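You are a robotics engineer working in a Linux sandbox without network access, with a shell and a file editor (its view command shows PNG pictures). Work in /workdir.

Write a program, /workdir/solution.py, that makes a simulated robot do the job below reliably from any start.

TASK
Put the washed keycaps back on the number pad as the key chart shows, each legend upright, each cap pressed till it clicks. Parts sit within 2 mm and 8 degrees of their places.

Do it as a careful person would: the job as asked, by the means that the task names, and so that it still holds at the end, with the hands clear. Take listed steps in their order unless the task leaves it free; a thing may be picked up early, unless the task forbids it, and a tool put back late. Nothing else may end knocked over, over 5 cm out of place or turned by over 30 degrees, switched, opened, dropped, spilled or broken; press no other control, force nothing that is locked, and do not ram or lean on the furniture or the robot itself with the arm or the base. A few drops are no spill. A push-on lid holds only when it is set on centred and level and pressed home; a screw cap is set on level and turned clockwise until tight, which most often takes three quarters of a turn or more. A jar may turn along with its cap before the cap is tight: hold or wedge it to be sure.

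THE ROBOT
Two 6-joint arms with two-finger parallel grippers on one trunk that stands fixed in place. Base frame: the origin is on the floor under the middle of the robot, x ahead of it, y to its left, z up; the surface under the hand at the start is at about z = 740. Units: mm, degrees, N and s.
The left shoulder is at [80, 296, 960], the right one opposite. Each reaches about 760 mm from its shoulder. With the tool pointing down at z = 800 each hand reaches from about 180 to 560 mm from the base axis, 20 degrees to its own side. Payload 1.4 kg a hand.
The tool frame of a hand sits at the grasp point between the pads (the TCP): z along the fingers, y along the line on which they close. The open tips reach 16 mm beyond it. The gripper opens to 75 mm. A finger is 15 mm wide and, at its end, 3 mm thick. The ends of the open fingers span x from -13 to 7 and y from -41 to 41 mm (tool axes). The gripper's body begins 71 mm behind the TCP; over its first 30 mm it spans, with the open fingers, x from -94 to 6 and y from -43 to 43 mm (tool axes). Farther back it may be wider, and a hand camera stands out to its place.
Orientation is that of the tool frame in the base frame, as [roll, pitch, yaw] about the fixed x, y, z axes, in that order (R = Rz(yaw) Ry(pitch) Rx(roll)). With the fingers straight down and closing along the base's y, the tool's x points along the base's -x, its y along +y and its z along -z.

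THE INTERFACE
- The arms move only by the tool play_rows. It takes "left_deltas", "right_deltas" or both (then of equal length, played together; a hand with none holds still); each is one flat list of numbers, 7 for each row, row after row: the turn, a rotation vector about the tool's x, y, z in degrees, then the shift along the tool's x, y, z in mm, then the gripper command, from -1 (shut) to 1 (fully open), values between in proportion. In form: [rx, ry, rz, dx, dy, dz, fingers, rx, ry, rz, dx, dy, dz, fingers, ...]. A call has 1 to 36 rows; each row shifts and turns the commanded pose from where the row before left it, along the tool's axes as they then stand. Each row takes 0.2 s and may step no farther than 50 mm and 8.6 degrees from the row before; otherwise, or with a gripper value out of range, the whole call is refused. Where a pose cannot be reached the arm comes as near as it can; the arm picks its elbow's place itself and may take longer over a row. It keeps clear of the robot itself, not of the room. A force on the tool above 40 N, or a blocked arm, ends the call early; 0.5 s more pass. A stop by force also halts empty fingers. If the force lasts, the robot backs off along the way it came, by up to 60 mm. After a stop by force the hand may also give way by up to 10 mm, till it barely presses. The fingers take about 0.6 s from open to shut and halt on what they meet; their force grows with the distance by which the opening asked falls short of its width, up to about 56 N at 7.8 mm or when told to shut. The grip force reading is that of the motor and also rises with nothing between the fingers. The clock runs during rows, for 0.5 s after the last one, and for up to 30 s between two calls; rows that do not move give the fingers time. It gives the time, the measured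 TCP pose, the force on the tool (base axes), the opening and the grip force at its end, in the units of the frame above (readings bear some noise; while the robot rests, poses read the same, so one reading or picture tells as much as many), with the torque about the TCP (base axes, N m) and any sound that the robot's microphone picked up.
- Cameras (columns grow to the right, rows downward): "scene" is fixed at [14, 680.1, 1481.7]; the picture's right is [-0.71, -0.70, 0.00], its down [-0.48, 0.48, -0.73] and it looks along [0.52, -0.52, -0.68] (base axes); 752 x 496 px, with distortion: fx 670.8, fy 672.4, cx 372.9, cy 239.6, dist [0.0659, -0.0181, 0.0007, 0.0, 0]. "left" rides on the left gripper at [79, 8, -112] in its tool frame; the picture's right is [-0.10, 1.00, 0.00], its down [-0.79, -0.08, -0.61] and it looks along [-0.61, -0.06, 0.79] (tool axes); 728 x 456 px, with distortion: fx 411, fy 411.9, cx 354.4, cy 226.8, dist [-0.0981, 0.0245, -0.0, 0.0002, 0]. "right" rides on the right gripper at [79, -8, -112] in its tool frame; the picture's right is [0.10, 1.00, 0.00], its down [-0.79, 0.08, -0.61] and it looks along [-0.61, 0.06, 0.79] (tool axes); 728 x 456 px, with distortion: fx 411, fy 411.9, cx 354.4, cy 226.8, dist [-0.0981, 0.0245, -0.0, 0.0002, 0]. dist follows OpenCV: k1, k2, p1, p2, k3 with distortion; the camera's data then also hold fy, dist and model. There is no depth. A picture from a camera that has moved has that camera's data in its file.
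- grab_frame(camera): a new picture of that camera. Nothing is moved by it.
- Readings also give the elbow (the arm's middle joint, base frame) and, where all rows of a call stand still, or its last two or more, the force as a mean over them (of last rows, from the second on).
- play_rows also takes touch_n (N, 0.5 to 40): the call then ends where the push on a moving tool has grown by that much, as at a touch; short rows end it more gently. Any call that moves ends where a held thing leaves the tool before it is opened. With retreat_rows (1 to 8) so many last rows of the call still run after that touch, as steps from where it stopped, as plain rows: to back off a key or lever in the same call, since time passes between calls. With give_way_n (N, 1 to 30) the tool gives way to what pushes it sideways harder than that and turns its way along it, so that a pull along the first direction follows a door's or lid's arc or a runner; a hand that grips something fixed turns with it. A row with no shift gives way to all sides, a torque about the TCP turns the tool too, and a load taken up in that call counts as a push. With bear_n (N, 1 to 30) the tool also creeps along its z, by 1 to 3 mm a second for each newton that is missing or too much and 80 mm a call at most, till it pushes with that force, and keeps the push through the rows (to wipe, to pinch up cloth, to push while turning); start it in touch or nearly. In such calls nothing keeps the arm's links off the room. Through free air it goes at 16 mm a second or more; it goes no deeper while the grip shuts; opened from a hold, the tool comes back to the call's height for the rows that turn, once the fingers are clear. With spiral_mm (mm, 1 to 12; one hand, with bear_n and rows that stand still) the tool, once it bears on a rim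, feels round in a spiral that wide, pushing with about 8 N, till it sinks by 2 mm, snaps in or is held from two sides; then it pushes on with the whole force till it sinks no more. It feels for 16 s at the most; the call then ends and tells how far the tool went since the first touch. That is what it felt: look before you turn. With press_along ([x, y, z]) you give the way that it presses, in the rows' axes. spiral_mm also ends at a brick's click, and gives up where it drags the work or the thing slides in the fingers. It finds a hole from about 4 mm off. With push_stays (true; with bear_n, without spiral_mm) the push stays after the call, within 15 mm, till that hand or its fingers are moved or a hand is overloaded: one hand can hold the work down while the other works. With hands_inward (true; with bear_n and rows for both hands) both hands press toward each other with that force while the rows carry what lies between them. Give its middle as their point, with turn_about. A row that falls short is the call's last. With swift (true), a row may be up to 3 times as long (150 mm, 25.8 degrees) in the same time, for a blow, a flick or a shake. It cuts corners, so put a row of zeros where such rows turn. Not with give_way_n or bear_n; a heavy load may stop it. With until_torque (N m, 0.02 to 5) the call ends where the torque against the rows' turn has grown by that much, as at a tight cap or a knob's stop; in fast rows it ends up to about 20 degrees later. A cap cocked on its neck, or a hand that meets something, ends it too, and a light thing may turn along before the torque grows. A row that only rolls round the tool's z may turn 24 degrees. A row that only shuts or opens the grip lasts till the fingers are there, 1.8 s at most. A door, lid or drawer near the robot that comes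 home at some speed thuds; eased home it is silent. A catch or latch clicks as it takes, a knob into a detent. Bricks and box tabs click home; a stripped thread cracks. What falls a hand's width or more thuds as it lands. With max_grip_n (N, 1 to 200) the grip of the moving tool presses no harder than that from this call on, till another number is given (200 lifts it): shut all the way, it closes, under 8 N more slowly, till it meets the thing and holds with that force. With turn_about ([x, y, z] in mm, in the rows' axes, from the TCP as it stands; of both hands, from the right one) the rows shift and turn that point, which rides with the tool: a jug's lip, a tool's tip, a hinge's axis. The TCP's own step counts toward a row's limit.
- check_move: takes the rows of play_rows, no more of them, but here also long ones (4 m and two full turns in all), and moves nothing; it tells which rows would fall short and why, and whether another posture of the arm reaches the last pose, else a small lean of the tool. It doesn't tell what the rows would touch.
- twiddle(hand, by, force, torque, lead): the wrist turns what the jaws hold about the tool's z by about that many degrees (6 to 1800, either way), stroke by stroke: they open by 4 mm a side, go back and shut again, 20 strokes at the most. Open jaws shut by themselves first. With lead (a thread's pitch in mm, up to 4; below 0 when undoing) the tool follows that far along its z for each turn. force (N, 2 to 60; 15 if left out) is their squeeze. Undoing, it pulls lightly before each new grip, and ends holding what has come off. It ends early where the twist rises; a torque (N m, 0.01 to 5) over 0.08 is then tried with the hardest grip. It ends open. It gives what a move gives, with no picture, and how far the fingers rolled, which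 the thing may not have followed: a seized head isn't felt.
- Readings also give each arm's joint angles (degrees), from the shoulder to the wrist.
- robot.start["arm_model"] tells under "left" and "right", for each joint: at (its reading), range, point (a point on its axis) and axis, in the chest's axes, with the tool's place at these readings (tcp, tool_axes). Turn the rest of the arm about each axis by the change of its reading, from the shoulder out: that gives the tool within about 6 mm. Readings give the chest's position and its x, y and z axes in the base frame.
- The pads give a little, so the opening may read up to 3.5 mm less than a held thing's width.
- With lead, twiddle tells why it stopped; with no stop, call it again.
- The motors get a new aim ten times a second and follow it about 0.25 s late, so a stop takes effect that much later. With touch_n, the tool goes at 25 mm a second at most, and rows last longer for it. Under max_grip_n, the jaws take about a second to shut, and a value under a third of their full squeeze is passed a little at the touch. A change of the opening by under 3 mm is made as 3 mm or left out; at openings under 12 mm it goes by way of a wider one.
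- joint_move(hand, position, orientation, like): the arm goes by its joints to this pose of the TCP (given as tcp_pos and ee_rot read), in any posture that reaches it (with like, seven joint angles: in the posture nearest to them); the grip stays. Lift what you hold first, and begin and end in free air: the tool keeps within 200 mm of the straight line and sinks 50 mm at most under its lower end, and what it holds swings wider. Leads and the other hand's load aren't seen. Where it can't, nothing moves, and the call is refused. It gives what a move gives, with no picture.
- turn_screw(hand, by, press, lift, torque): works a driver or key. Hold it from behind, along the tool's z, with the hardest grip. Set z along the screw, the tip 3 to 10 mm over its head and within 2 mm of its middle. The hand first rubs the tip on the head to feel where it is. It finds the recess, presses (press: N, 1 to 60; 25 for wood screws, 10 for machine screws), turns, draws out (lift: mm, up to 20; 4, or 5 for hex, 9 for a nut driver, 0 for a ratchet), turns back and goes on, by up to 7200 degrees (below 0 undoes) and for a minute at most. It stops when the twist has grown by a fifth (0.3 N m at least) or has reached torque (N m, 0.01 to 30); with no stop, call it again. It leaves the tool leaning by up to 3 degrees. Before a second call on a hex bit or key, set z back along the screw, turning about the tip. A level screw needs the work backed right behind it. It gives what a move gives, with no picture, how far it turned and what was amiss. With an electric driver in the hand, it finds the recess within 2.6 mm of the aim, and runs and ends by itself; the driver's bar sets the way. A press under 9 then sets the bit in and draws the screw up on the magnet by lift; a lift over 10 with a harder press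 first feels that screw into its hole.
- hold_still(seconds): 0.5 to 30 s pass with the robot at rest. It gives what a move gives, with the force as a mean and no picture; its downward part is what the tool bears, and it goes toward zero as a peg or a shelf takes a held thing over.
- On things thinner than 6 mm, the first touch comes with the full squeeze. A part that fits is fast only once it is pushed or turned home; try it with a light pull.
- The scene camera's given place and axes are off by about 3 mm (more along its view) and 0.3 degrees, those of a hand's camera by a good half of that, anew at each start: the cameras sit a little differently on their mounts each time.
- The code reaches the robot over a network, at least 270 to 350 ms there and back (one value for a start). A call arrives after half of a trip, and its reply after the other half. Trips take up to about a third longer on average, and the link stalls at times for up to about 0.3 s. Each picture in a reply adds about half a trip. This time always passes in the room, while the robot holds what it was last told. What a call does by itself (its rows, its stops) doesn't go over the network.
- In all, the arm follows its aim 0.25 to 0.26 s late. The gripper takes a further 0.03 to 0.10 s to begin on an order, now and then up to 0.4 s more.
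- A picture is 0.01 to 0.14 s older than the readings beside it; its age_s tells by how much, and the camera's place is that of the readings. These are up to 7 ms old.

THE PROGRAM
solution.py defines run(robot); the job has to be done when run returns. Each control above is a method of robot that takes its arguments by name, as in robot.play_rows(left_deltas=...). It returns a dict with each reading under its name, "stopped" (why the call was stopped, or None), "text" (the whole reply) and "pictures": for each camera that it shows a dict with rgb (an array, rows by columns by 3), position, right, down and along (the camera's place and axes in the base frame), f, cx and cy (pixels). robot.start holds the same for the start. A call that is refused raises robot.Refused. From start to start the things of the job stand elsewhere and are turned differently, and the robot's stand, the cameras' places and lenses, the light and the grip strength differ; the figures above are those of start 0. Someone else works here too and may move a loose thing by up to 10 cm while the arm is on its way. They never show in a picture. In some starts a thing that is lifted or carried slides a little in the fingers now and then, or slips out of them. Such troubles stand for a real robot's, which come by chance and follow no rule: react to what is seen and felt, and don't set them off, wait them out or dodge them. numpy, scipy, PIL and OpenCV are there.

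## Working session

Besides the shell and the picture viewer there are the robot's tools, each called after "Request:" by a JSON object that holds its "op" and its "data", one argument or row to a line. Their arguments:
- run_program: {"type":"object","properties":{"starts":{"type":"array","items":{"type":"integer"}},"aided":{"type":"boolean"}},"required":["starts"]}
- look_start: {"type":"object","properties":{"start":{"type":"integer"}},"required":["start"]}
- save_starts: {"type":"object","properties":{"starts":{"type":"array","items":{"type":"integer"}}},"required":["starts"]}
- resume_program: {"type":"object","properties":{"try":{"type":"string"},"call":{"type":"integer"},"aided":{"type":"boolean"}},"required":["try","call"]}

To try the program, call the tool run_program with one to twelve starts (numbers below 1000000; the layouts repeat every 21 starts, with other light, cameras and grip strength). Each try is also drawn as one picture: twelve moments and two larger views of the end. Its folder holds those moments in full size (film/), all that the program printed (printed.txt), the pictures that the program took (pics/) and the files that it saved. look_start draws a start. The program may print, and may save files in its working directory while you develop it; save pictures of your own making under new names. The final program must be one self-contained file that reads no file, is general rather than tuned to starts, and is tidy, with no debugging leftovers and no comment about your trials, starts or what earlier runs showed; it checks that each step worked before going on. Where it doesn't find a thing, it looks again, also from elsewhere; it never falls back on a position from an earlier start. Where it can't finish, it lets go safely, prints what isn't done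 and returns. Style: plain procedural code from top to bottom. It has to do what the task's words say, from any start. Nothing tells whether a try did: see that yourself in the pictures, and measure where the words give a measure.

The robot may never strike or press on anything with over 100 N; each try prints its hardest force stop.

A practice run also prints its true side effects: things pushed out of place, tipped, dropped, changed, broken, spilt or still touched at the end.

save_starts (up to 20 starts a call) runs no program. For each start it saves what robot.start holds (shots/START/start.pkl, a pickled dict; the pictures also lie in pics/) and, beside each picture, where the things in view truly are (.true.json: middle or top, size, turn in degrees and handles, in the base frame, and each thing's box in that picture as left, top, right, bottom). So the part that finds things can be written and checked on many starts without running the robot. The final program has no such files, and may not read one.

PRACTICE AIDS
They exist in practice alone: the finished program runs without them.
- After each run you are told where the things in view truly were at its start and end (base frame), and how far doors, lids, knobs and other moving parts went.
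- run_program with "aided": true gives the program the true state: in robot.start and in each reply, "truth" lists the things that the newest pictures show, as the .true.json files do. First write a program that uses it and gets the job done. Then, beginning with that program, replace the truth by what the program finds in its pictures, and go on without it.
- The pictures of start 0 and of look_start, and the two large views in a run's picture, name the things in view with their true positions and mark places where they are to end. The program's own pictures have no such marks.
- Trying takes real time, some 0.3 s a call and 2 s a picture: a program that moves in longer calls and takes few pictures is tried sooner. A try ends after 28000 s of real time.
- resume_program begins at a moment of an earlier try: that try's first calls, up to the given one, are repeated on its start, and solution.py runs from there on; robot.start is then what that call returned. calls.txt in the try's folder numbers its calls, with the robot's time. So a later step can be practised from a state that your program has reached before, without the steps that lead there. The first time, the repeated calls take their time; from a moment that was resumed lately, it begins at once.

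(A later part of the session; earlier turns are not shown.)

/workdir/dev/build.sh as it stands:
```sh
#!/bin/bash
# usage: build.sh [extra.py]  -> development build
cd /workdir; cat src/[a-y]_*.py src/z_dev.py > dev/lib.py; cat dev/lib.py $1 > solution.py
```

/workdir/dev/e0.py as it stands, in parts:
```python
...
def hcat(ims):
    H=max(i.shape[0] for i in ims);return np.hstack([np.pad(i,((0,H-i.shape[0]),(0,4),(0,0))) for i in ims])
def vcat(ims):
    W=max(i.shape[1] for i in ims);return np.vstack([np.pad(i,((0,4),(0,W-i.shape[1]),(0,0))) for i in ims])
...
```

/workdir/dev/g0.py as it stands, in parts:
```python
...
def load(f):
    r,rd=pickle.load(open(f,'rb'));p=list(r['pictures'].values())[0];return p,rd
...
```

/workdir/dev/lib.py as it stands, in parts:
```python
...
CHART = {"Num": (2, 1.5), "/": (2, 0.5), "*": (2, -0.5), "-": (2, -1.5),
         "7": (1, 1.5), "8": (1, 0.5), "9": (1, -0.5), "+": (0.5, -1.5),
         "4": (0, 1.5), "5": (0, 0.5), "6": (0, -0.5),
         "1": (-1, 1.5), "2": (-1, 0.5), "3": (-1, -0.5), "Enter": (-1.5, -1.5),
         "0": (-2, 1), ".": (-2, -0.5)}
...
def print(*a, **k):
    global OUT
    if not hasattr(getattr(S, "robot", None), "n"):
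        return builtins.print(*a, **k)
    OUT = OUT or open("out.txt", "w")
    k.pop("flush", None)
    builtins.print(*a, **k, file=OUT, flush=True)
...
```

```bash
cd /workdir; cat src/b_edges.py
```

```text
# ---------------------------------------------------------------- solid models

EDGES = np.array([(0, 1), (1, 2), (2, 3), (3, 0), (4, 5), (5, 6), (6, 7), (7, 4), (0, 4), (1, 5), (2, 6), (3, 7)])
FACES = np.array([(0, 1, 5), (1, 2, 6), (2, 3, 7), (3, 0, 4), (4, 5, 6), (0, 2, 1)])
TOP_FACE = 4


def block(middle, foot, top, z0, z1):
    """The eight corners of a tapered block with the given half sizes at foot and top."""
    signs = np.array([(1, 1), (-1, 1), (-1, -1), (1, -1)])
    return np.r_[np.c_[signs * foot + middle, [z0] * 4], np.c_[signs * top + middle, [z1] * 4]]


def colour_of(key):
    return ORANGE if key == "Enter" else DARK if key in ("Num", "/", "*", "-", "+") else LIGHT


def extra_size(key):
    return np.array([key in ("+", "Enter"), key == "0"]) * PITCH / 2


def cap_model(key):
    extra = extra_size(key)
    return block((0, 0), 9 + extra, 6.87 + extra, 0, CAP_HEIGHT)[None], np.array([colour_of(key)])


def seat(key):
    return shift(*np.multiply(CHART[key], PITCH), SEAT_Z)


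def pad_model(seated):
    solids = [block((5.27, 0), (62, 46.13), (62, 46.13), 2, PLATE_Z - 0.8),
              block((0, 0), (48.62, 39.05), (48.62, 39.05), PLATE_Z - 0.02, PLATE_Z)]
    colours = [CASE, PLATE]
    for key in CHART:
        at = seat(key)[:2, 3]
        solids.append(block(at, 6.96, 5.32, PLATE_Z, PLATE_Z + 4.67))
        solids.append(block(at, (2.6, 3.35), (2.6, 3.35), PLATE_Z + 4.67, PLATE_Z + 8.04))
        colours += [BLACK, RED]
        if key in seated:
            solids.append(apply(seat(key), cap_model(key)[0][0]))
            colours.append(colour_of(key))
        else:
            solids += [block(at, half, half, PLATE_Z + 8.04, STEM_TOP) for half in ((1.95, 0.55), (0.55, 1.95))]
            colours += [RED, RED]
    return np.array(solids), np.array(colours)


TIP = np.array([6.4, 0, 15.0])


def gripper_model(width):
    """Both fingers and the gripper's body, in the tool frame."""
    solids = []
    for inner in (-width / 2 - 1e-3, width / 2 + 1e-3):
        rings = [[(front, inner, z), (back, inner, z),
                  (back, inner + np.sign(inner) * thick, z), (front, inner + np.sign(inner) * thick, z)]
                 for front, back, thick, z in ((6.4, -5.3, 2.75, 14.8), (6.2, -25.4, 7.56, -11.3), (7, -42.8, 23.95, -53.2))]
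        solids += [rings[1] + rings[0], rings[2] + rings[1]]
    half = (50, 62)
    solids.append(block((-44, 0), half, half, -85, -57))
    return np.array(solids, float), np.full(5, FINGER)


def placed(T, model):
    return apply(T, model[0]), model[1]


def joined(models):
    return np.concatenate([m[0] for m in models]), np.concatenate([m[1] for m in models])


# ---------------------------------------------------------------- fitting models to a picture

def project(picture, points):
    x, y = points[..., 0] / points[..., 2], points[..., 1] / points[..., 2]
    k1, k2, p1, p2, k3 = picture["dist"]
    r = x * x + y * y
    return np.stack([picture["f"] * (x * k + 2 * p1 * x * y + p2 * (r + 2 * x * x)) + picture["cx"],
                     picture["fy"] * (y * k + p1 * (r + 2 * y * y) + 2 * p2 * x * y) + picture["cy"]], -1)


def rays(picture, pixels):
    K = np.array([[picture["f"], 0, picture["cx"]], [0, picture["fy"], picture["cy"]], [0, 0, 1]])
    plain = cv2.undistortPoints(np.asarray(pixels, float).reshape(-1, 1, 2), K, np.asarray(picture["dist"], float))
    return np.c_[plain[:, 0], np.ones(len(plain))]


def cast(solids, directions):
    """For each ray from the camera: the depth, solid and face that it meets first."""
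    a, b, c = (solids[:, FACES[:, i]] for i in range(3))
    normals = np.cross(b - a, c - a)
    normals *= np.sign((normals * (a - solids.mean(1)[:, None])).sum(2))[..., None]
    offsets = (normals * a).sum(2)
    outline = solids[..., :2] / np.maximum(solids[..., 2:], 1)
    depth, solid, face = np.full(len(directions), 1e9), np.full(len(directions), -1), np.zeros(len(directions), int)
    x, y = directions[:, 0], directions[:, 1]
    for i, (low, high) in enumerate(zip(outline.min(1), outline.max(1))):
        k = np.nonzero((x >= low[0]) & (x <= high[0]) & (y >= low[1]) & (y <= high[1]))[0]
        slope = directions[k] @ normals[i].T
        t = offsets[i] / np.where(abs(slope) < 1e-9, 1e-9, slope)
        entry = np.where(slope < 0, t, 0)
        first = entry.max(1)
        hit = (first < np.where(slope >= 0, t, 1e9).min(1)) & (first < depth[k])
        depth[k[hit]], solid[k[hit]], face[k[hit]] = first[hit], i, entry.argmax(1)[hit]
    return depth, solid, face


def edge_points(picture, scene, count, spacing=3.0):
    """Points on the visible edges of the scene's first solids, their normals, and the change of colour across."""
    solids, colours = scene
    starts, ends = (solids[:count, EDGES[:, i]].reshape(-1, 3) for i in range(2))
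    across = ends / ends[:, 2:] - starts / starts[:, 2:]
    length = norm(across, axis=1) * picture["f"] * (np.minimum(starts[:, 2], ends[:, 2]) > 20)
    n = np.clip((length - 2) // spacing, 0, 150).astype(int)
    edge = np.repeat(np.arange(len(n)), n)
    part = (np.arange(len(edge)) - np.repeat(np.cumsum(n) - n, n) + 1) / (n[edge] + 1)
    points = starts[edge] + (ends - starts)[edge] * part[:, None]
    normals = across[edge][:, [1, 0, 2]] * (-1, 1, 0) / norm(across[edge], axis=1)[:, None]
    directions, pixels = points / points[:, 2:], project(picture, points)
    inside = ((pixels > 4) & (pixels < np.array(picture["rgb"].shape[1::-1]) - 5) & (abs(directions[:, :2]) < 1.2)).all(1)
    points, normals, directions = points[inside], normals[inside], directions[inside]
    probes = [directions + normals * offset / picture["f"] for offset in (0, 0.3, -0.3, 1.6, -1.6)]
    depth, solid, _ = (a.reshape(5, -1) for a in cast(solids, np.vstack(probes)))
    seen = np.r_[colours, MAT][solid]
    good = (depth[0] > points[:, 2] - 0.3) & (seen[1] == seen[3]) & (seen[2] == seen[4]) & (seen[1] != seen[2])
    return points[good], normals[good], (COLOURS[seen[1]] - COLOURS[seen[2]])[good]


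def find_edges(picture, points, normals, contrast, reach):
    """Search across each model edge for the picture's edge: its place, direction and weight."""
    pixels = project(picture, points)
    normals = project(picture, points + normals * 0.01) - pixels
    normals /= norm(normals, axis=1)[:, None]
    steps = np.arange(-reach - 2, reach + 2.01, 0.25)
    line = (pixels[:, None] + normals[:, None] * steps[:, None]).astype(np.float32)
    values = cv2.remap(picture["rgb"], line[..., 0], line[..., 1], cv2.INTER_CUBIC, borderMode=cv2.BORDER_REPLICATE)
    profile = np.einsum("nsc,nc->ns", values, contrast / norm(contrast, axis=1)[:, None])
    slope = gaussian_filter1d(profile, 2.5, axis=1, order=1) * 4
    i, k = np.arange(len(slope)), 8 + (slope * np.exp(-0.5 * (steps / (1.5 * reach)) ** 2))[:, 8:-8].argmax(1)
    for _ in range(2):
        k = k + np.where(slope[i, k + 1] > slope[i, k], 1, np.where(slope[i, k - 1] > slope[i, k], -1, 0))
    before, peak, after = slope[i, k - 1], slope[i, k], slope[i, k + 1]
    offset = steps[k] + np.clip(0.5 * (before - after) / np.minimum(before - 2 * peak + after, -1e-6), -1, 1) / 4
    weight = np.minimum(peak / 10, 1) * ((peak > 2.5) & (peak >= before) & (peak >= after))
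    return pixels + normals * offset[:, None], normals, weight


def slid(picture, T, model, others, reach):
    """Slide a model across the picture, by up to so many pixels, to where its edges match best."""
    points, normals, contrast = edge_points(picture, joined([placed(T, model)] + others), len(model[0]), 5.0)
    if len(points) < 10:
        return T
    smooth = cv2.GaussianBlur(picture["rgb"], (0, 0), 1.2)
    steps = np.arange(-reach, reach + 0.1, 1.5)
    moves = np.dstack(np.meshgrid(steps, steps)).reshape(-1, 2)
    pixels = project(picture, points)[:, None] + moves
    ahead, behind = (cv2.remap(smooth, (pixels + side * normals[:, None, :2]).astype(np.float32), None,
                               cv2.INTER_LINEAR, borderMode=cv2.BORDER_REPLICATE) for side in (1.5, -1.5))
    match = np.tanh(np.einsum("nsc,nc->ns", ahead - behind, contrast / norm(contrast, axis=1)[:, None]) / 25).mean(0)
    return shift(*moves[match.argmax()] * points[:, 2].mean() / picture["f"], 0) @ T


def fit(picture, T, model, others, spread, reaches=(6, 4, 2, 2)):
    """Refine a model's pose T in the camera's frame by its edges.

    spread is how far T may be off, about and along the model's own axes. Gives the pose,
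    the information that the picture holds on it, and the share and count of matching edges."""
    guess, prior = T, np.diag(1 / np.square(np.array(spread, float)))
    for reach in reaches:
        points, normals, contrast = edge_points(picture, joined([placed(T, model)] + others), len(model[0]))
        if len(points) < 10:
            return SimpleNamespace(T=guess, information=np.zeros((6, 6)), share=0.0, count=0)
        found, normals, strength = find_edges(picture, points, normals, contrast, reach)
        points = apply(inv(T), points)
        pixels = project(picture, apply(T, points))
        J = np.stack([((project(picture, apply(T @ pose(d / 100), points)) - pixels) * normals).sum(1) * 100
                      for d in np.eye(6)], 1)
        for _ in range(4):
            error = ((found - project(picture, apply(T, points))) * normals).sum(1)
            weight = strength / (1 + (4 * error / reach) ** 2)
            information = J.T @ (J * weight[:, None])
            T = T @ pose(np.linalg.solve(information + prior, J.T @ (weight * error) + prior @ six(inv(T) @ guess)))
    good = (strength > 0) & (abs(error) < 0.8)
    if DEBUG:  #DEV
        picture.setdefault("marks", []).append((found - normals * error[:, None], good))  #DEV
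    return SimpleNamespace(T=T, information=information, share=good.mean(), count=int(good.sum()))
```

```bash
cd /workdir; cat src/c_motion.py; cat src/d_see.py; cat src/z_dev.py
```

```text
# ---------------------------------------------------------------- where the hands truly are

# Per arm the filter holds: four joint offsets that turn the tool, an offset of its place in the base
# and in the tool frame, five terms that vary with posture, and a local rest that fades as the arm moves.
ARM_SPREAD = np.r_[0.8, 3.5, 3.5, 3.5, [4] * 6, [2] * 5]
LOCAL_SPREAD = np.array([0.35, 0.35, 0.35, 1.5, 1.5, 1.5])
ARM_STATE = {"left": slice(0, 21), "right": slice(21, 42)}
LOCAL_STATE = {"left": slice(15, 21), "right": slice(36, 42)}
PAD_STATE = slice(42, 45)


def error_terms(hand, q):
    """How the filter's state turns and shifts the tool at joint angles q."""
    T, J = forward(hand, q)
    terms = np.zeros((6, 45))
    arm = terms[:, ARM_STATE[hand]]
    arm[:3, :4] = J[:3, [0, 3, 4, 5]]
    arm[3:, 4:15] = np.c_[np.eye(3), T[:3, :3] - S.home[hand][0][:3, :3], (J - S.home[hand][1])[3:, :5]]
    arm[:, 15:] = np.eye(6)
    return terms


def tool_pose(hand):
    return moved(S.read[hand], error_terms(hand, S.joints[hand]) @ S.state)


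def camera_pose(hand):
    return tool_pose(hand) @ S.mount[hand]


def joints_for(hand, T):
    """The joint readings at which the tool truly stands at T."""
    q = inverse(hand, T)
    for _ in range(2):
        q = inverse(hand, moved(T, -error_terms(hand, q) @ S.state))
    return q


def pad_pose():
    return flat(*S.state[PAD_STATE])


def learn(hand, seen, on_pad=False):
    """Update the filter from a fitted thing that lies flat on the table, or from the pad as a landmark."""
    tool = tool_pose(hand)
    found = tool @ S.mount[hand] @ seen.T
    expected = pad_pose() if on_pad else flat(found[0, 3], found[1, 3], yaw_of(found))
    terms = error_terms(hand, S.joints[hand])
    terms[3:] += np.radians(np.cross(terms[:3].T, found[:3, 3] - tool[:3, 3])).T
    terms[[3, 4, 2], PAD_STATE] = -np.eye(3)
    axes = np.kron(np.eye(2), found[:3, :3])
    floor = np.diag(np.square([0.15] * 3 + [0.2] * 3 if on_pad else [2] * 3 + [0.5] * 3))
    noise = axes @ inv(seen.information + 1e-4 * np.eye(6)) @ axes.T * 0.6 + floor
    rows = slice(None) if on_pad else [0, 1, 5]
    terms, noise, error = terms[rows], noise[rows][:, rows], difference(expected, found)[rows]
    gain = S.doubt @ terms.T @ inv(terms @ S.doubt @ terms.T + noise)
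    S.state = S.state + gain @ error
    S.doubt = S.doubt - gain @ terms @ S.doubt
    S.doubt = (S.doubt + S.doubt.T) / 2


def take_pose(hand, T, q):
    """Note a new reading of the tool's pose; what was learnt locally fades with the way gone."""
    at, J = forward(hand, q)
    q = q + np.linalg.solve(J, difference(T, at))
    keep, local = np.exp(-(norm(q - S.joints[hand]) + 0.2) / 25), LOCAL_STATE[hand]
    S.state[local] *= keep
    S.doubt[local] *= keep
    S.doubt[:, local] *= keep
    S.doubt[local, local] += np.diag((1 - keep ** 2) * LOCAL_SPREAD ** 2)
    S.read[hand], S.joints[hand] = T, q


def take_reading(reply):
    S.reading = reply
    for hand in HANDS:
        take_pose(hand, read_pose(reply, hand), np.array(reply[hand + "_joint angles"])[JOINTS])


def begin(robot):
    S.robot, S.reading = robot, robot.start
    S.read = {hand: read_pose(robot.start, hand) for hand in HANDS}
    S.joints = {hand: np.array(robot.start[hand + "_joint angles"])[JOINTS] for hand in HANDS}
    S.given_mount = {hand: inv(S.read[hand]) @ read_camera(robot.start["pictures"][hand]) for hand in HANDS}
    S.aim, S.aim_joints = dict(S.read), dict(S.joints)
    S.opening = {hand: S.reading[hand + "_width"] for hand in HANDS}
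    S.mount = {hand: pose(MOUNT[hand]) for hand in HANDS}
    S.calibrated = {hand: 0 for hand in HANDS}
    S.seated, S.wanted = set(), {}
    S.home = {hand: forward(hand, (0, 40, 80, 40, 90, 0)) for hand in HANDS}
    S.friction = {hand: FRICTION.copy() for hand in HANDS}
    S.side = {hand: np.zeros(6) for hand in HANDS}
    S.goal = dict(S.joints)
    S.state = np.zeros(45)
    S.doubt = np.diag(np.r_[ARM_SPREAD, LOCAL_SPREAD, ARM_SPREAD, LOCAL_SPREAD, 100, 100, 20] ** 2)


# ---------------------------------------------------------------- moving

APPROACH = np.array([1, 1, 1, -1, 1, 1])
SIDEWAYS = np.array([1, 0, 0, 0, 1, 1])


def play(hand, path, opening=None, **options):
    """Lead the joints through a list of angles, a row each, with their friction made up for.

    An entry may also be a new opening of the fingers. Gives what was heard."""
    S.wanted.pop(hand, None)
    if opening is not None:
        S.opening[hand] = opening
    rows = []
    for q in path:
        if np.ndim(q) == 0:
            S.opening[hand], q = q, S.goal[hand]
        S.side[hand] = np.clip(S.side[hand] + (q - S.goal[hand]) / 0.1, -1, 1)
        aim = q + S.side[hand] * S.friction[hand]
        step = six(inv(S.aim[hand]) @ forward(hand, aim)[0])
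        parts = int(max(norm(step[:3]) / 7.5, norm(step[3:]) / 40)) + 1
        for between in np.linspace(S.aim_joints[hand], aim, parts + 1)[1:]:
            T = forward(hand, between)[0]
            rows.append([*six(inv(S.aim[hand]) @ T), min(S.opening[hand] / 37.5 - 1, 1)])
            S.aim[hand] = T
        S.goal[hand], S.aim_joints[hand] = np.array(q, float), aim
    heard = ""
    for first in range(0, len(rows), 36):
        take_reading(S.robot.play_rows(**{hand + "_deltas": np.ravel(rows[first:first + 36]).tolist()}, **options))
        heard += " ".join(line for line in S.reading["text"].splitlines() if line.startswith("heard"))
        if S.reading["stopped"]:
            S.aim[hand], S.aim_joints[hand], S.goal[hand] = S.read[hand], S.joints[hand], S.joints[hand]
            S.side[hand] = np.zeros(6)
            break
    trace(hand, len(rows))  #DEV
    return heard


def grip_pose(tilt, ahead, height):
    """The tool's pose over a point: leaning outwards, the fingers' lowest corners so far ahead and above."""
    R = turn((0, 180 - tilt, 0))
    return frame(R, (ahead, 0, height) - R @ TIP)


def eased(start, end, count):
    return [start + (end - start) * (1 - np.cos(a)) / 2 for a in np.linspace(0, np.pi, count + 1)[1:]]


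def travel(hand, T, opening=None):
    """Go to a pose by the joints, at an even pace."""
    q, start = joints_for(hand, T), S.goal[hand]
    return play(hand, eased(start, q, int((abs(q - start) / (4, 4, 5, 5, 6, 7)).max()) + 2), opening)


def descent(hand, T, rise):
    """A way down on to a pose that leaves each joint on the same side of its friction."""
    q, top = joints_for(hand, T), joints_for(hand, shift(0, 0, rise) @ T)
    top = np.where(SIDEWAYS, q, top)
    back = top - 0.5 * SIDEWAYS
    return [back, back, top] + [top + (q - top) * part for part in (0.3, 0.55, 0.75, 0.9, 1, 1)]


def settle(hand, T, rise, opening=None):
    path = descent(hand, T, rise)
    play(hand, path, opening)
    S.wanted[hand] = path[-1]


# ---------------------------------------------------------------- finding things

def snapshot(hand, tag=""):
    reply = S.robot.grab_frame(camera=hand)
    picture = dict(reply["pictures"][hand])
    picture["rgb"] = picture["rgb"].astype(np.float32)
    take_pose(hand, read_camera(picture) @ inv(S.given_mount[hand]), S.joints[hand])
    if hand in S.wanted:
        print("      lag", S.aim_joints[hand] - S.joints[hand], "miss", difference(S.read[hand], forward(hand, S.wanted[hand])[0])[3:])  #DEV
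        short = np.clip((S.wanted.pop(hand) - S.joints[hand]) * APPROACH, -0.5, 0.5)
        S.friction[hand] = np.clip(S.friction[hand] + 0.3 * short, 0.3 * FRICTION, 2 * FRICTION)
    keep(hand, picture, reply, tag)  #DEV
    return picture


def own_gripper(hand):
    return placed(inv(S.mount[hand]), gripper_model(S.reading[hand + "_width"]))


def calibrate(hand, picture):
    """Find how the camera truly sits on the hand, from the outline of the open fingers."""
    solids, colours = gripper_model(S.reading[hand + "_width"])
    given = inv(pose(MOUNT[hand]))
    seen = fit(picture, given, (solids[:4], colours[:4]), [placed(given, (solids[4:], colours[4:]))],
               (0.1, 0.1, 0.1, 4, 4, 4), (12, 8, 5, 3, 2, 2))
    if seen.count > S.calibrated[hand]:
        S.mount[hand], S.calibrated[hand] = inv(seen.T), seen.count
    return seen


def outline_mask(picture, solids, margin=0):
    mask = np.zeros(picture["rgb"].shape[:2], np.uint8)
    for solid in solids:
        line = solid[EDGES[:, 0]] + (solid[EDGES[:, 1]] - solid[EDGES[:, 0]]) * np.linspace(0, 1, 5)[:, None, None]
        line = line[line[..., 2] > 5]
        line = line[(abs(line[:, :2]) < 1.6 * line[:, 2:]).all(1)]
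        if len(line) > 2:
            hull = cv2.convexHull((project(picture, line) * 16).round().astype(np.int32))
            cv2.fillConvexPoly(mask, hull, 1, shift=4)
    return cv2.dilate(mask, np.ones((2 * margin + 1,) * 2, np.uint8)) > 0


def foreground(picture):
    """Mask of what differs in hue from the green mat, and the mat's colour."""
    if "foreground" not in picture:
        smooth = cv2.GaussianBlur(picture["rgb"], (0, 0), 1.0)
        logs = np.log(smooth + 3)
        hue = logs[..., 1:2] - logs[..., ::2]
        green = (hue[..., 0] > 0.2) & (hue.sum(2) > 0.5) & (hue[..., 1] > 0.05)
        if not green.any():
            green[:] = True
        off = (hue - np.median(hue[green], axis=0)) * (0.8, 1.15)
        mask = (norm(off, axis=2) > 0.25).astype(np.uint8)
        mask = cv2.morphologyEx(mask, cv2.MORPH_OPEN, np.ones((3, 3), np.uint8))
        picture["foreground"] = cv2.morphologyEx(mask, cv2.MORPH_CLOSE, np.ones((3, 3), np.uint8)) > 0
        picture["mat"] = np.median(smooth[green], axis=0)
    return picture["foreground"]


def on_plane(picture, camera, pixel, z):
    direction = camera[:3, :3] @ rays(picture, pixel)[0]
    return camera[:3, 3] + direction * (z - camera[2, 3]) / min(direction[2], -0.05)


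def sampled(picture, image, points):
    """The image at points given in the camera's frame; zero where they are out of view."""
    ahead = (abs(points[..., :2]) < 1.3 * points[..., 2:]).all(-1)
    pixels = np.where(ahead[..., None], project(picture, np.where(ahead[..., None], points, 1)), -9)
    return cv2.remap(np.asarray(image, np.float32), pixels.astype(np.float32), None, cv2.INTER_LINEAR)


def search_pad(hand, picture):
    """Look for the pad anywhere in the picture, by comparing its drawn likeness with a view from above."""
    camera, model, gripper = camera_pose(hand), pad_model(S.seated), own_gripper(hand)
    foreground(picture)
    step, level = 1.5, TABLE_Z + 20
    x, y = np.meshgrid(np.arange(250, 800, step), np.arange(-250, 450, step), indexing="ij")
    points = apply(inv(camera), np.dstack([x, y, np.full_like(x, level)]))
    known = sampled(picture, ~outline_mask(picture, gripper[0], 5), points)[..., None] > 0.99
    view = (sampled(picture, picture["rgb"] / picture["mat"], points) - 1) * known
    view = cv2.GaussianBlur(np.clip(view, -1, 1.2), (0, 0), 1.2)
    near = np.dstack([*np.meshgrid(*[np.arange(-60, 61) * step] * 2, indexing="ij"), np.zeros((121, 121))])
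    guesses = []
    for yaw in range(-30, 31, 6):
        place = np.array([520, 100, level])
        for _ in range(2):
            directions = apply(inv(camera), place + near).reshape(-1, 3)
            solids = placed(inv(camera) @ flat(*place[:2], yaw), model)[0]
            hit = cast(solids, directions / np.maximum(directions[:, 2:], 1))[1]
            likeness = (COLOURS[np.r_[model[1], MAT][hit]] / COLOURS[MAT] - 1).reshape(121, 121, 3)
            likeness = cv2.GaussianBlur(likeness.astype(np.float32), (0, 0), 1.2)
            match = cv2.matchTemplate(view, likeness, cv2.TM_CCORR_NORMED)
            i, j = np.unravel_index(np.nan_to_num(match).argmax(), match.shape)
            place = np.array([x[i + 60, 0], y[0, j + 60], level])
        guesses.append((match[i, j], flat(*place[:2], yaw)))
    guesses.sort(key=lambda guess: -guess[0])
    fits = [fit(picture, inv(camera) @ T, model, [gripper], (6, 6, 6, 15, 15, 15), (8, 6, 4, 3, 2, 2))
            for _, T in guesses[:3]]
    return max(fits, key=lambda seen: seen.share * seen.count)


def find_caps(hand, picture):
    """Fit a cap to each cap-sized patch on the mat."""
    camera, gripper = camera_pose(hand), own_gripper(hand)
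    hidden = outline_mask(picture, gripper[0], 4)
    count, labels, stats, middles = cv2.connectedComponentsWithStats((foreground(picture) & ~hidden).astype(np.uint8))
    caps = []
    for i in range(1, count):
        place = on_plane(picture, camera, middles[i], TABLE_Z + 6)
        distance = apply(inv(camera), place)[2]
        area = stats[i, 4] * (distance / picture["f"]) ** 2
        if not 150 < area < 1500 or distance > 420:
            continue
        patch = labels == i
        red, green, blue = np.median(picture["rgb"][patch], axis=0) / picture["mat"] * COLOURS[MAT]
        kinds = ["Enter"] if red > 1.4 * green else ["1", "0"] if red + green > 1.25 * blue + 55 else ["-", "+"]
        tries = []
        for kind in kinds:
            for yaw in range(0, 180 if extra_size(kind).any() else 90, 10):
                T = flat(*place[:2], yaw)
                hull = cv2.convexHull(project(picture, apply(inv(camera) @ T, cap_model(kind)[0][0])).astype(np.float32))
                moments = cv2.moments(hull)
                middle = np.array([moments["m10"], moments["m01"]]) / moments["m00"]
                T[:2, 3] += (place - on_plane(picture, camera, middle, TABLE_Z + 6))[:2]
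                drawn = np.zeros(patch.shape, np.uint8)
                cv2.fillConvexPoly(drawn, ((hull + middles[i] - middle) * 16).astype(np.int32), 1, shift=4)
                both = drawn[patch].sum()
                tries.append((both / (stats[i, 4] + drawn[~hidden].sum() - both), kind, T))
        overlap, kind, T = max(tries, key=lambda t: t[0])
        if overlap > 0.55:
            seen = fit(picture, inv(camera) @ T, cap_model(kind), [gripper], (1.5, 1.5, 10, 5, 5, 5), (4, 3, 2, 2))
            seen.kind, seen.overlap = kind, overlap
            caps.append(seen)
    return caps


DEBUG = True
import pickle, time, copy
np.set_printoptions(precision=2, suppress=True, linewidth=200)
LOG = []
class Counter:
    def __init__(self, robot, n=0, start=None):
        self.r, self.n, self.Refused, self.truth = robot, n, robot.Refused, robot.start.get("truth")
        self.start = dict(start or {}, **robot.start)
        if start: self.start.update({k: start[k] for k in ("arm_model", "chest position", "pictures")})
    def __getattr__(self, name):
        def call(**k):
            self.n += 1
            r = getattr(self.r, name)(**k)
            if r.get("truth"): self.truth = r["truth"]
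            return r
        return call
def true_of(word):
    return [(t["name"][:-7], t.get("centre"), t.get("yaw"), {k: v for k, v in t.items() if k not in ("name", "centre", "yaw", "size", "box")}) for t in S.robot.truth or [] if word in t["name"]]
def trace(hand, n):
    r = S.reading
    extra = [l for l in r["text"].split("\n") if not l.startswith(("left", "right", "chest", "time_s"))]
    print("   #%d t %.0f %s %2d rows p" % (S.robot.n, r["time_s"], hand[0], n), r[hand + "_tcp_pos"], "aim-q", S.aim_joints[hand] - S.joints[hand], "F", r[hand + "_force"], "w", r[hand + "_width"], r[hand + "_finger_force"], extra or "", flush=True)
def keep(hand, picture, reply, tag=""):
    picture["n"] = len(LOG)
    LOG.append(dict(h=hand, pic=picture, call=S.robot.n, truth=reply.get("truth"), tag=tag, r={k: v for k, v in S.reading.items() if k not in ("pictures", "truth")}, state=S.state.copy(), mount=S.mount[hand].copy(), aim=dict(S.aim_joints), seated=set(S.seated), read=S.read[hand], q=S.joints[hand]))
def plain_start():
    return {k: v for k, v in S.robot.start.items() if k not in ("truth",)}
def dump():
    for d in LOG:
        d["pic"]["rgb"] = np.asarray(d["pic"]["rgb"]).astype("u1")
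        d["pic"].pop("foreground", None)
    pickle.dump((plain_start(), LOG), open("log.pkl", "wb"))
def checkpoint():
    d = {k: v for k, v in vars(S).items() if k != "robot"}
    d["reading"] = {k: v for k, v in S.reading.items() if k not in ("pictures", "truth")}
    pickle.dump((plain_start(), d), open("ck%d.pkl" % S.robot.n, "wb"))
    print("checkpoint", S.robot.n, flush=True)
def restore(robot, folder, n):
    start, d = pickle.load(open("/workdir/runs/%s/ck%d.pkl" % (folder, n), "rb"))
    vars(S).update(d)
    S.robot = Counter(robot, n, start)
import builtins
OUT = None
def print(*a, **k):
    global OUT
    if not hasattr(getattr(S, "robot", None), "n"):
        return builtins.print(*a, **k)
    OUT = OUT or open("out.txt", "w")
    k.pop("flush", None)
    builtins.print(*a, **k, file=OUT, flush=True)
np.set_printoptions(legacy="1.25")
```

```bash
cd /workdir; cat dev/off.py; cat dev/x3.py; cat dev/xl.py; cat dev/l1.py; cat dev/l2.py; cat dev/sh.py
```

```text
import pickle,sys,time,json,numpy as np,cv2
from types import SimpleNamespace as NS
from lib import *
from e0 import hcat,vcat,kname as _k
def kname(n):
    k=_k(n);return {'num':'Num','enter':'Enter'}.get(k,k)
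def load_start(s):
    d=pickle.load(open(f'/workdir/shots/{s}/start.pkl','rb'));begin(NS(start=d));S.seated=set();return d
def truth(s):
    th={}
    for c in ['scene','left','right']:
        for t in json.load(open(f'/workdir/shots/{s}/pics/000_{c}.true.json'))['things']:
            if t['name'].endswith('keycap'):th[kname(t['name'])]=t
    return th
def fl(p):
    p=dict(p);p['rgb']=p['rgb'].astype('f4');p.pop('marks',None);p.pop('foreground',None);return p
def marks(p,sc=2,box=None,gamma=1):
    im=cv2.resize((255*(p['rgb'][:,:,::-1]/255)**gamma).astype('u1'),None,fx=sc,fy=sc,interpolation=cv2.INTER_CUBIC)
    for u,g in p.get('marks',[]):
        for a,o in zip(((u+.5)*sc-.5).round().astype(int),g):cv2.circle(im,tuple(a),0 if sc<3 else 1,(0,255,255) if o else (255,0,255),-1)
    if box is not None:im=im[int(box[1]*sc):int(box[3]*sc),int(box[0]*sc):int(box[2]*sc)]
    return im
def load_run(run):
    st,log=pickle.load(open(f'/workdir/runs/{run}/log.pkl','rb'));begin(NS(start=st));return log
def use(d):
    h=d['h'];S.reading=d['r'];S.state=d['state'].copy();S.mount[h]=d['mount'];S.read[h]=d['read'];S.joints[h]=d['q'];S.seated=set(d['seated']);return h,fl(d['pic'])
def polar(h,heading,r):
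    b=S.robot.start['arm_model'][h]['point'][0]
    return flat(b[0],b[1],heading)@shift(r,0,0)
def main(robot):
    begin(Counter(robot))
    for h in HANDS:
        p=dict(robot.start['pictures'][h]);p['rgb']=p['rgb'].astype('f4');calibrate(h,p)
    park=lambda h:travel(h,polar(h,40 if h=='left' else -40,270)@grip_pose(0,0,230))
    park('right');found=False
    for h,views in(('left',[(-30,400,-5),(-30,485,14),(-5,485,14),(20,485,14),(25,400,-5),(-3,400,-5),(10,280,-15),(-35,280,-15)]),('right',[(5,280,-15),(40,280,-15),(32,400,-5),(30,485,14),(5,485,14),(5,400,-5)])):
        for hd,r,tilt in views:
            travel(h,polar(h,hd,r)@grip_pose(tilt,0,115));p=snapshot(h,'survey');t=time.time()
            if not found:
                s=search_pad(h,p);T=camera_pose(h)@s.T;print('search',s.share,s.count)
                if s.share>.6 and s.count>200:S.state[PAD_STATE]=T[0,3],T[1,3],yaw_of(T);learn(h,s,True);found=True
            else:
                m=pad_model(S.seated);o=[own_gripper(h)];T=inv(camera_pose(h))@pad_pose();s=fit(p,slid(p,T,m,o,24),m,o,(3,3,3,8,8,8))
                print('pad %.2f %d'%(s.share,s.count),difference(camera_pose(h)@s.T,pad_pose()))
                if s.share>.75 and s.count>250:learn(h,s,True)
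            cs=find_caps(h,p)
            print([(c.kind,round(c.share,2),round((camera_pose(h)@c.T)[2,3])) for c in cs])
            for c in cs:
                if c.share>.8:learn(h,c)
        # closer looks
        b=S.robot.start['arm_model'][h]['point'][0]
        for x,y in S.close:
            if (y>0)!=(h=='left'):continue
            r=np.hypot(x-b[0],y-b[1]);hd=np.degrees(np.arctan2(y-b[1],x-b[0]))
            if r>600:continue
            travel(h,polar(h,hd,r-20)@grip_pose(np.interp(r,[350,600],[-12,32]),0,60));snapshot(h,'close')
        travel(h,polar(h,0,400)@grip_pose(0,0,150))
        park(h)
def run(robot):
    S.close=sorted([t['centre'][:2] for t in robot.start['truth'] if 'keycap' in t['name']],key=lambda c:np.arctan2(c[1]-300*np.sign(c[1]),c[0]-60))
    try:main(robot)
    finally:dump()
def look_pad(h,tag='',held=None,quiet=False):
    p=snapshot(h,tag);m=pad_model(S.seated);o=[own_gripper(h)]+([placed(inv(held[1]@S.mount[h]),cap_model(held[0]))] if held else [])
    T=inv(camera_pose(h))@pad_pose();s=fit(p,slid(p,T,m,o,24),m,o,(2,2,2,5,5,5))
    if not quiet:print('pad %.2f %d'%(s.share,s.count),difference(camera_pose(h)@s.T,pad_pose()))
    if s.share>.5:learn(h,s,True)
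    return p,s
def look_cap(h,T,key):
    p=snapshot(h);c=min(find_caps(h,p),key=lambda c:norm((camera_pose(h)@c.T)[:2,3]-T[:2,3]))
    z=(camera_pose(h)@c.T)[2,3];learn(h,c);F=camera_pose(h)@c.T
    N=flat(F[0,3],F[1,3],yaw_of(T)+wrap(yaw_of(F)-yaw_of(T),90));print('cap %.2f'%c.share,difference(N,T),'z %.1f %.1f'%(z,F[2,3]));return N
def in_hand(h,G,key,tag='',p=None,extra=[]):
    p=p or snapshot(h,tag);s=fit(p,inv(S.mount[h])@inv(G),cap_model(key),[own_gripper(h)]+extra,(4,4,4,2,2,2),(6,4,2,2))
    G2=inv(S.mount[h]@s.T);print('held %.2f %d'%(s.share,s.count),six(G@inv(G2)),'tip',apply(G2,TIP));return G2
def raise_by(h,mm):
    q=S.aim_joints[h];top=joints_for(h,shift(0,0,mm)@tool_pose(h))-S.lag[h]*(1-2*SIDEWAYS)
    play(h,[q+(top-q)*a for a in(.3,.6,.8,1,1)])
def tr(*words):
    print('      TRUTH',[(t['name'].replace('digit ','').replace(' keycap','').replace(' switch',''),t.get('centre'),t.get('yaw'),t.get('tilt'),t.get('foot_top_z')) for t in S.robot.truth or [] if any(w in t['name'] for w in words)])
def run(robot):
    try:main(robot)
    finally:dump()
from off import *
out=[]
for run in sys.argv[1:]:
    log=load_run(run);th={}
    for d in log:
        for t in d['truth']:
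            if 'keycap' in t['name']:th[kname(t['name'])]=t
    print(run,len(th))
    for i,d in enumerate(log):
        h,p=use(d)
        for c in find_caps(h,p):
            F=camera_pose(h)@c.T;k=min(th,key=lambda k:norm(th[k]['centre'][:2]-F[:2,3]));e=norm(th[k]['centre'][:2]-F[:2,3])
            dy=th[k]['yaw']+90-yaw_of(F);r=round(dy/90)*90
            out.append(dict(run=run,i=i,key=k,kind=c.kind,err=e,dyaw=dy-r,rot=r%360,T=c.T,share=c.share,count=c.count,overlap=c.overlap))
pickle.dump(out,open('dev/det.pkl','wb'));print(len(out))
from off import *
det=pickle.load(open('dev/det.pkl','rb'));logs={r:pickle.load(open(f'runs/{r}/log.pkl','rb'))[1] for r in {d['run'] for d in det}}
g=np.arange(-63.5,64)/8;X,Y=np.meshgrid(-g,-g,indexing='ij');M={}
for d in det:
    if d['share']<.8 or d['err']>25 or abs(d['dyaw'])>8:continue
    k=d['key'];T=d['T']@flat(0,0,d['rot'],0);p=fl(logs[d['run']][d['i']]['pic'])
    if extra_size(k).any()!=extra_size(d['kind']).any():continue
    P=apply(T,np.dstack([X,Y,X*0+CAP_HEIGHT]));u=project(p,P);a=cv2.contourArea(u[[0,0,-1,-1],[0,-1,-1,0]].astype('f4'))/256
    if u.min()<0 or u[...,0].max()>727:continue
    im=sampled(p,p['rgb'].mean(2),P);im/=np.median(im[24:-24,24:-24]);w=a**3
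    m=M.setdefault(k,[0,0,0,0]);m[0]+=w*im;m[1]+=w;m[2]+=1;m[3]=max(m[3],a)
ims=[]
for k in CHART:
    im=M[k][0]/M[k][1];c=im[16:-16,16:-16];im=np.clip((im-c.min())/(c.max()-c.min()),0,1);print(k,M[k][2],round(M[k][3],1),end='; ')
    im=cv2.cvtColor(cv2.resize((im*255).astype('u1'),None,fx=2,fy=2),cv2.COLOR_GRAY2BGR)
    for t in range(-6,7,2):
        for s in range(-6,7,2):cv2.circle(im,(128+16*t,128+16*s),1,(0,0,255) if s or t else (0,255,0),-1)
    ims.append(im)
ims.append(ims[0]*0);cv2.imwrite('dev/v.png',vcat([hcat(ims[i:i+6]) for i in(0,6,12)]));pickle.dump({k:M[k][0]/M[k][1] for k in M},open('dev/means.pkl','wb'))
from off import *
# sh.py rundir cols scale x0,y0,x1,y1 idx...
st,log=pickle.load(open(sys.argv[1]+'/log.pkl','rb'));cols=int(sys.argv[2]);sc=float(sys.argv[3]);box=[int(v) for v in sys.argv[4].split(',')];ims=[]
for a in sys.argv[5:]:
    raw=a.endswith('r');a=a.rstrip('r')
    d=[x for x in log if x['call']==int(a[1:])][0] if a[0]=='c' else log[int(a)]
    p=dict(d['pic'])
    if raw:p.pop('marks',None)
    im=marks(p,sc,box,.75);cv2.putText(im,'%s c%d %s'%(a,d['call'],d['tag']),(3,14),0,.45,(255,255,255));ims.append(im)
while len(ims)%cols:ims.append(ims[0]*0)
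cv2.imwrite('dev/v.png',vcat([hcat(ims[i:i+cols]) for i in range(0,len(ims),cols)]))
```

View /workdir/start0/pics/000_scene.png

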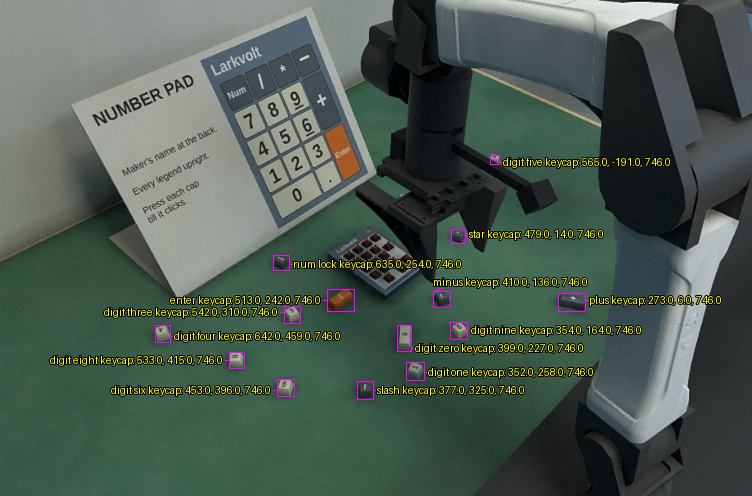

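```bash
cd /workdir; rm -f dev/v.png; bash dev/build.sh; python3 dev/l2.py
```

```text
Num 6 4.6; / 10 3.7; * 2 2.2; - 10 5.5; 7 14 4.5; 8 11 5.4; 9 17 6.2; + 11 6.0; 4 17 4.4; 5 21 6.2; 6 12 5.2; 1 14 5.9; 2 17 6.7; 3 21 5.2; Enter 18 4.3; 0 20 5.8; . 10 3.6; 
```

View /workdir/dev/v.png

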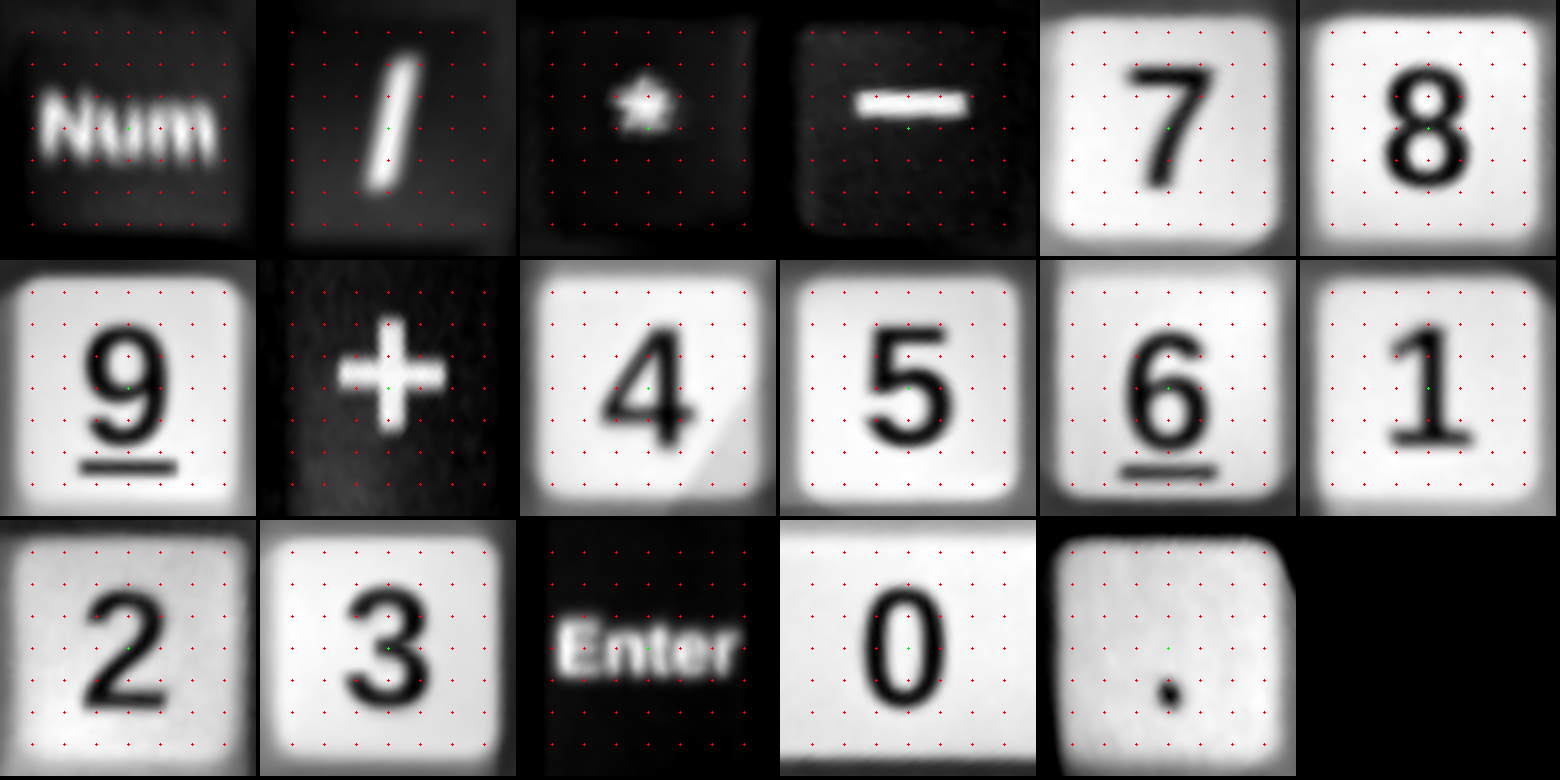

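```bash
cd /workdir; cat dev/x2.py; echo ------; cut -c1-220 runs/013_start0/out.txt | head -70
```

```text
def main(robot):
    begin(Counter(robot));h='left';key='3'
    p=dict(robot.start['pictures'][h]);p['rgb']=p['rgb'].astype('f4');calibrate(h,p)
    travel(h,flat(470,120,-20)@grip_pose(10,0,130))
    p=snapshot(h);s=search_pad(h,p);T=camera_pose(h)@s.T;S.state[PAD_STATE]=T[0,3],T[1,3],yaw_of(T);learn(h,s,True)
    travel(h,pad_pose()@grip_pose(28,0,70));look_pad(h)
    C=flat(542,310,-12);G=grip_pose(28,0,7.5)
    travel(h,shift(0,0,50)@C@G,40);C=look_cap(h,C,key)
    settle(h,shift(0,0,15)@C@G,12);C=look_cap(h,C,key)
    settle(h,C@G,12,36);C=look_cap(h,C,key);G=inv(C)@tool_pose(h);print('tip',apply(G,TIP))
    play(h,[S.aim_joints[h]]*3,0,max_grip_n=20);G=in_hand(h,G,key)
    raise_by(h,50);G=in_hand(h,G,key)
    up=lambda z,x=0,y=0:pad_pose()@shift(x,y,z)@seat(key)@G
    travel(h,up(45));look_pad(h,held=(key,G))
    if S.reading['left_width']<10:return
    settle(h,up(16),10);p,s=look_pad(h,held=(key,G))
    S.G=G;checkpoint()
    for x,y in((0,0),(-1,0),(-2,0),(-3,0),(-4,0),(1,0),(2,0),(3,0),(4,0),(0,1),(0,2),(0,3),(0,-1),(0,-2),(0,-3)):
        settle(h,up(7,x,y),10);p,s=look_pad(h,held=(key,G),quiet=True);a=six(inv(seat(key))@inv(G@S.mount[h]@s.T))
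        q=S.aim_joints[h];dq=(joints_for(h,up(0))-joints_for(h,up(9)))/9*(1-SIDEWAYS)
        play(h,[q+dq*d for d in (2,4,6,8,10,14,18,20)]);p,s=look_pad(h,held=(key,G),quiet=True);print('RES',x,y,a[2:],six(inv(seat(key))@inv(G@S.mount[h]@s.T))[2:],S.reading['left_force'],end='');tr('three');in_hand(h,G,key,p=p)
        play(h,[q+dq*d for d in (8,0,-10,-18)])
------cut: runs/013_start0/out.txt: No such file or directory
```

```bash
cd /workdir; cat > dev/l3.py <<'E'
from off import *
from scipy.optimize import least_squares
M=pickle.load(open('dev/means.pkl','rb'))
L={
'Num':"-5,-1.6 -5,1.8 -2.7,-1.6 -2.7,1.8|-1.3,1 -1.3,-1.2 -0.4,-1.6 0.4,-1.2 0.4,1|1.8,-1.6 1.8,1 3.3,0.8 3.3,-1.6|3.3,0.8 5,0.8 5,-1.6",
'/':"-0.6,-3.5 1,4",
'*':"-0.2,1.5 -0.2,3|-1.7,1.9 -0.2,1.5 1.3,1.9|-1.1,0.2 -0.2,1.5 0.7,0.2",
'-':"-2.8,1.5 3.2,1.5",
'+':"-2.6,0.9 3,0.9|0.2,-2.2 0.2,4",
'.':"0,-2.8 0,-3",
'Enter':"-3.4,1.5 -5.2,1.5 -5.2,-1.5 -3.4,-1.5|-5.2,0 -3.6,0|-2.3,-1.5 -2.3,0.8 -0.8,0.7 -0.8,-1.5|0.5,1.5 0.5,-1.5|3.3,-1.4 1.8,-1.2 1.9,0.7 3.2,0.6 3.3,-0.3 1.8,-0.3|4.5,-1.5 4.5,0.8 5.4,0.8",
'0':"0,3.2 1.4,2.6 1.9,0 1.4,-2.6 0,-3.3 -1.4,-2.6 -1.9,0 -1.4,2.6 0,3.2",
'1':"-1.9,2 0.2,3.3 0.2,-3.2|-2,-3.2 2.3,-3.2",
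'2':"-2,1.8 -1.3,3 0.4,3.1 1.5,2 1.1,0.3 -1.5,-2 -2.2,-3.5 2,-3.5",
'3':"-1.9,2.1 -0.8,3.3 1,3.2 1.8,1.8 1,0.3 -0.3,0.1|1,0 2,-1.3 1.4,-2.9 -0.6,-3.2 -2,-1.9",
'4':"1.2,-3.3 1.2,3.2 0.6,3 -2.4,-1.7 2.4,-1.7",
'5':"1.8,3.2 -1.6,3.2 -1.8,0 0,0.8 1.5,0.3 2,-1.4 1.2,-2.9 -0.6,-3.2 -2,-2",
'6':"1.6,2.3 0.3,3.1 -1.2,2.4 -1.9,0 -1.6,-2.5 0,-3.4 1.6,-2.7 1.9,-1 0.9,0.4 -0.6,0.3 -1.8,-0.8|-2.6,-5.2 2.6,-5.2",
'7':"-1.9,3.2 2.4,3.2 0.3,-0.5 -0.5,-3.2",
'8':"0,0.2 1.4,0.8 1.7,2.3 0.7,3.3 -0.7,3.3 -1.8,2.3 -1.5,0.8 0,0.2 1.5,-0.5 2,-1.9 1,-3.1 -1,-3.1 -2.1,-1.9 -1.6,-0.5 0,0.2",
'9':"-1.9,-2.2 -0.4,-3.1 1.2,-2.4 1.8,0 1.5,2.5 0,3.4 -1.7,2.7 -2.1,1 -1.1,-0.4 0.5,-0.3 1.7,0.8|-2.6,-5 2.6,-5"}
g=np.arange(-63.5,64)/8;V,U=np.meshgrid(-g,g,indexing='ij');sl=np.s_[16:-16:2,16:-16:2];P=np.dstack([U,V])[sl]
def draw(lines,w,b):
    d=np.full(P.shape[:2],99.)
    for l in lines:
        for a,c in zip(l[:-1],l[1:]):
            t=np.clip((P-a)@(c-a)/((c-a)@(c-a)+1e-9),0,1);d=np.minimum(d,norm(P-a-t[...,None]*(c-a),axis=2))
    return cv2.GaussianBlur(np.clip((w/2-d)*4+.5,0,1),(0,0),b*4)
ims=[];out={}
for k in CHART:
    lines=[np.array([p.split(',') for p in s.split()],float) for s in L[k].split('|')];n=np.cumsum([len(l) for l in lines])[:-1];x0=np.vstack(lines);im=M[k][sl]
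    w=.75 if len(k)>1 or k=='*' else 1.2
    def model(x):
        D=draw(np.split(x[:-1].reshape(-1,2),n),w,abs(x[-1]));A=np.c_[D.ravel(),np.ones(D.size),P.reshape(-1,2)];c=np.linalg.lstsq(A,im.ravel(),rcond=None)[0];return D,(A@c-im.ravel())/abs(c[0]),c
    r=least_squares(lambda x:np.r_[model(x)[1],(x[:-1]-x0.ravel())*.25],np.r_[x0.ravel(),.35],diff_step=None,x_scale=1,max_nfev=25,jac='3-point')
    D,e,c=model(r.x);X=np.split(r.x[:-1].reshape(-1,2),n)
    print('    "%s": "%s",'%(k,' | '.join(' '.join('%d,%d'%tuple(np.round(p*10)) for p in l) for l in X)),'# blur %.2f rms %.3f contrast %.2f'%(r.x[-1],e.std(),c[0]))
    a=(im-c[1])/c[0];ims.append(cv2.resize((np.clip(np.hstack([a,D]),0,1)*255).astype('u1'),None,fx=2,fy=2)[...,None].repeat(3,2))
ims.append(ims[0]*0);cv2.imwrite('dev/v.png',vcat([hcat(ims[i:i+6]) for i in(0,6,12)]))
E
rm -f dev/v.png; python3 dev/l3.py
```

```text
    "Num": "-49,-14 -48,18 -26,-15 -25,17 | -13,9 -12,-12 -5,-14 4,-13 4,9 | 18,-15 19,8 32,7 34,-16 | 35,7 47,8 49,-15", # blur 0.45 rms 0.038 contrast 1.35
    "/": "-5,-33 10,38", # blur 0.63 rms 0.012 contrast 1.85
    "*": "0,15 -2,28 | -17,19 -2,14 12,17 | -11,2 -2,16 7,2", # blur 0.55 rms 0.016 contrast 2.06
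    "-": "-27,15 31,15", # blur 0.44 rms 0.019 contrast 2.02
    "7": "-19,32 22,32 0,-8 -6,-33", # blur 0.38 rms 0.028 contrast -0.71
    "8": "5,0 14,10 18,23 8,32 -9,33 -20,22 -13,6 1,2 15,-4 20,-19 10,-31 -10,-32 -21,-19 -16,-5 -6,4", # blur 0.29 rms 0.048 contrast -0.67
    "9": "-19,-24 -6,-32 12,-27 20,-2 14,27 0,34 -17,29 -21,9 -11,-4 12,-1 15,9 | -24,-49 24,-50", # blur 0.26 rms 0.064 contrast -0.68
    "+": "-26,9 31,8 | 2,-21 2,38", # blur 0.50 rms 0.042 contrast 1.89
    "4": "13,-32 13,32 3,29 -25,-16 22,-18", # blur 0.34 rms 0.059 contrast -0.65
    "5": "17,33 -15,32 -17,2 3,7 17,3 22,-16 12,-30 -6,-32 -19,-23", # blur 0.30 rms 0.036 contrast -0.71
    "6": "16,24 2,31 -13,25 -20,4 -16,-27 -1,-35 16,-30 19,-10 11,1 -3,2 -21,-7 | -23,-52 25,-52", # blur 0.29 rms 0.079 contrast -0.65
    "1": "-15,26 3,33 3,-31 | -16,-31 21,-31", # blur 0.39 rms 0.035 contrast -0.72
    "2": "-19,21 -9,30 5,30 17,22 13,6 -14,-19 -22,-32 19,-32", # blur 0.31 rms 0.038 contrast -0.73
    "3": "-18,23 -9,32 10,31 19,19 7,0 -2,0 | 9,-1 20,-16 14,-30 -7,-33 -20,-22", # blur 0.33 rms 0.033 contrast -0.70
    "Enter": "-33,13 -51,14 -51,-13 -35,-13 | -52,1 -36,0 | -22,-14 -22,5 -5,5 -7,-14 | 7,12 7,-15 | 32,-12 20,-12 20,4 32,4 35,-2 24,6 | 46,-13 47,6 51,7", # blur 0.44 rms 0.023 contrast 0.92
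    "0": "5,32 14,22 17,-3 12,-25 -2,-33 -16,-27 -21,-3 -18,25 -6,33", # blur 0.31 rms 0.030 contrast -0.74
    ".": "1,-29 1,-29", # blur 0.52 rms 0.014 contrast -0.87
```

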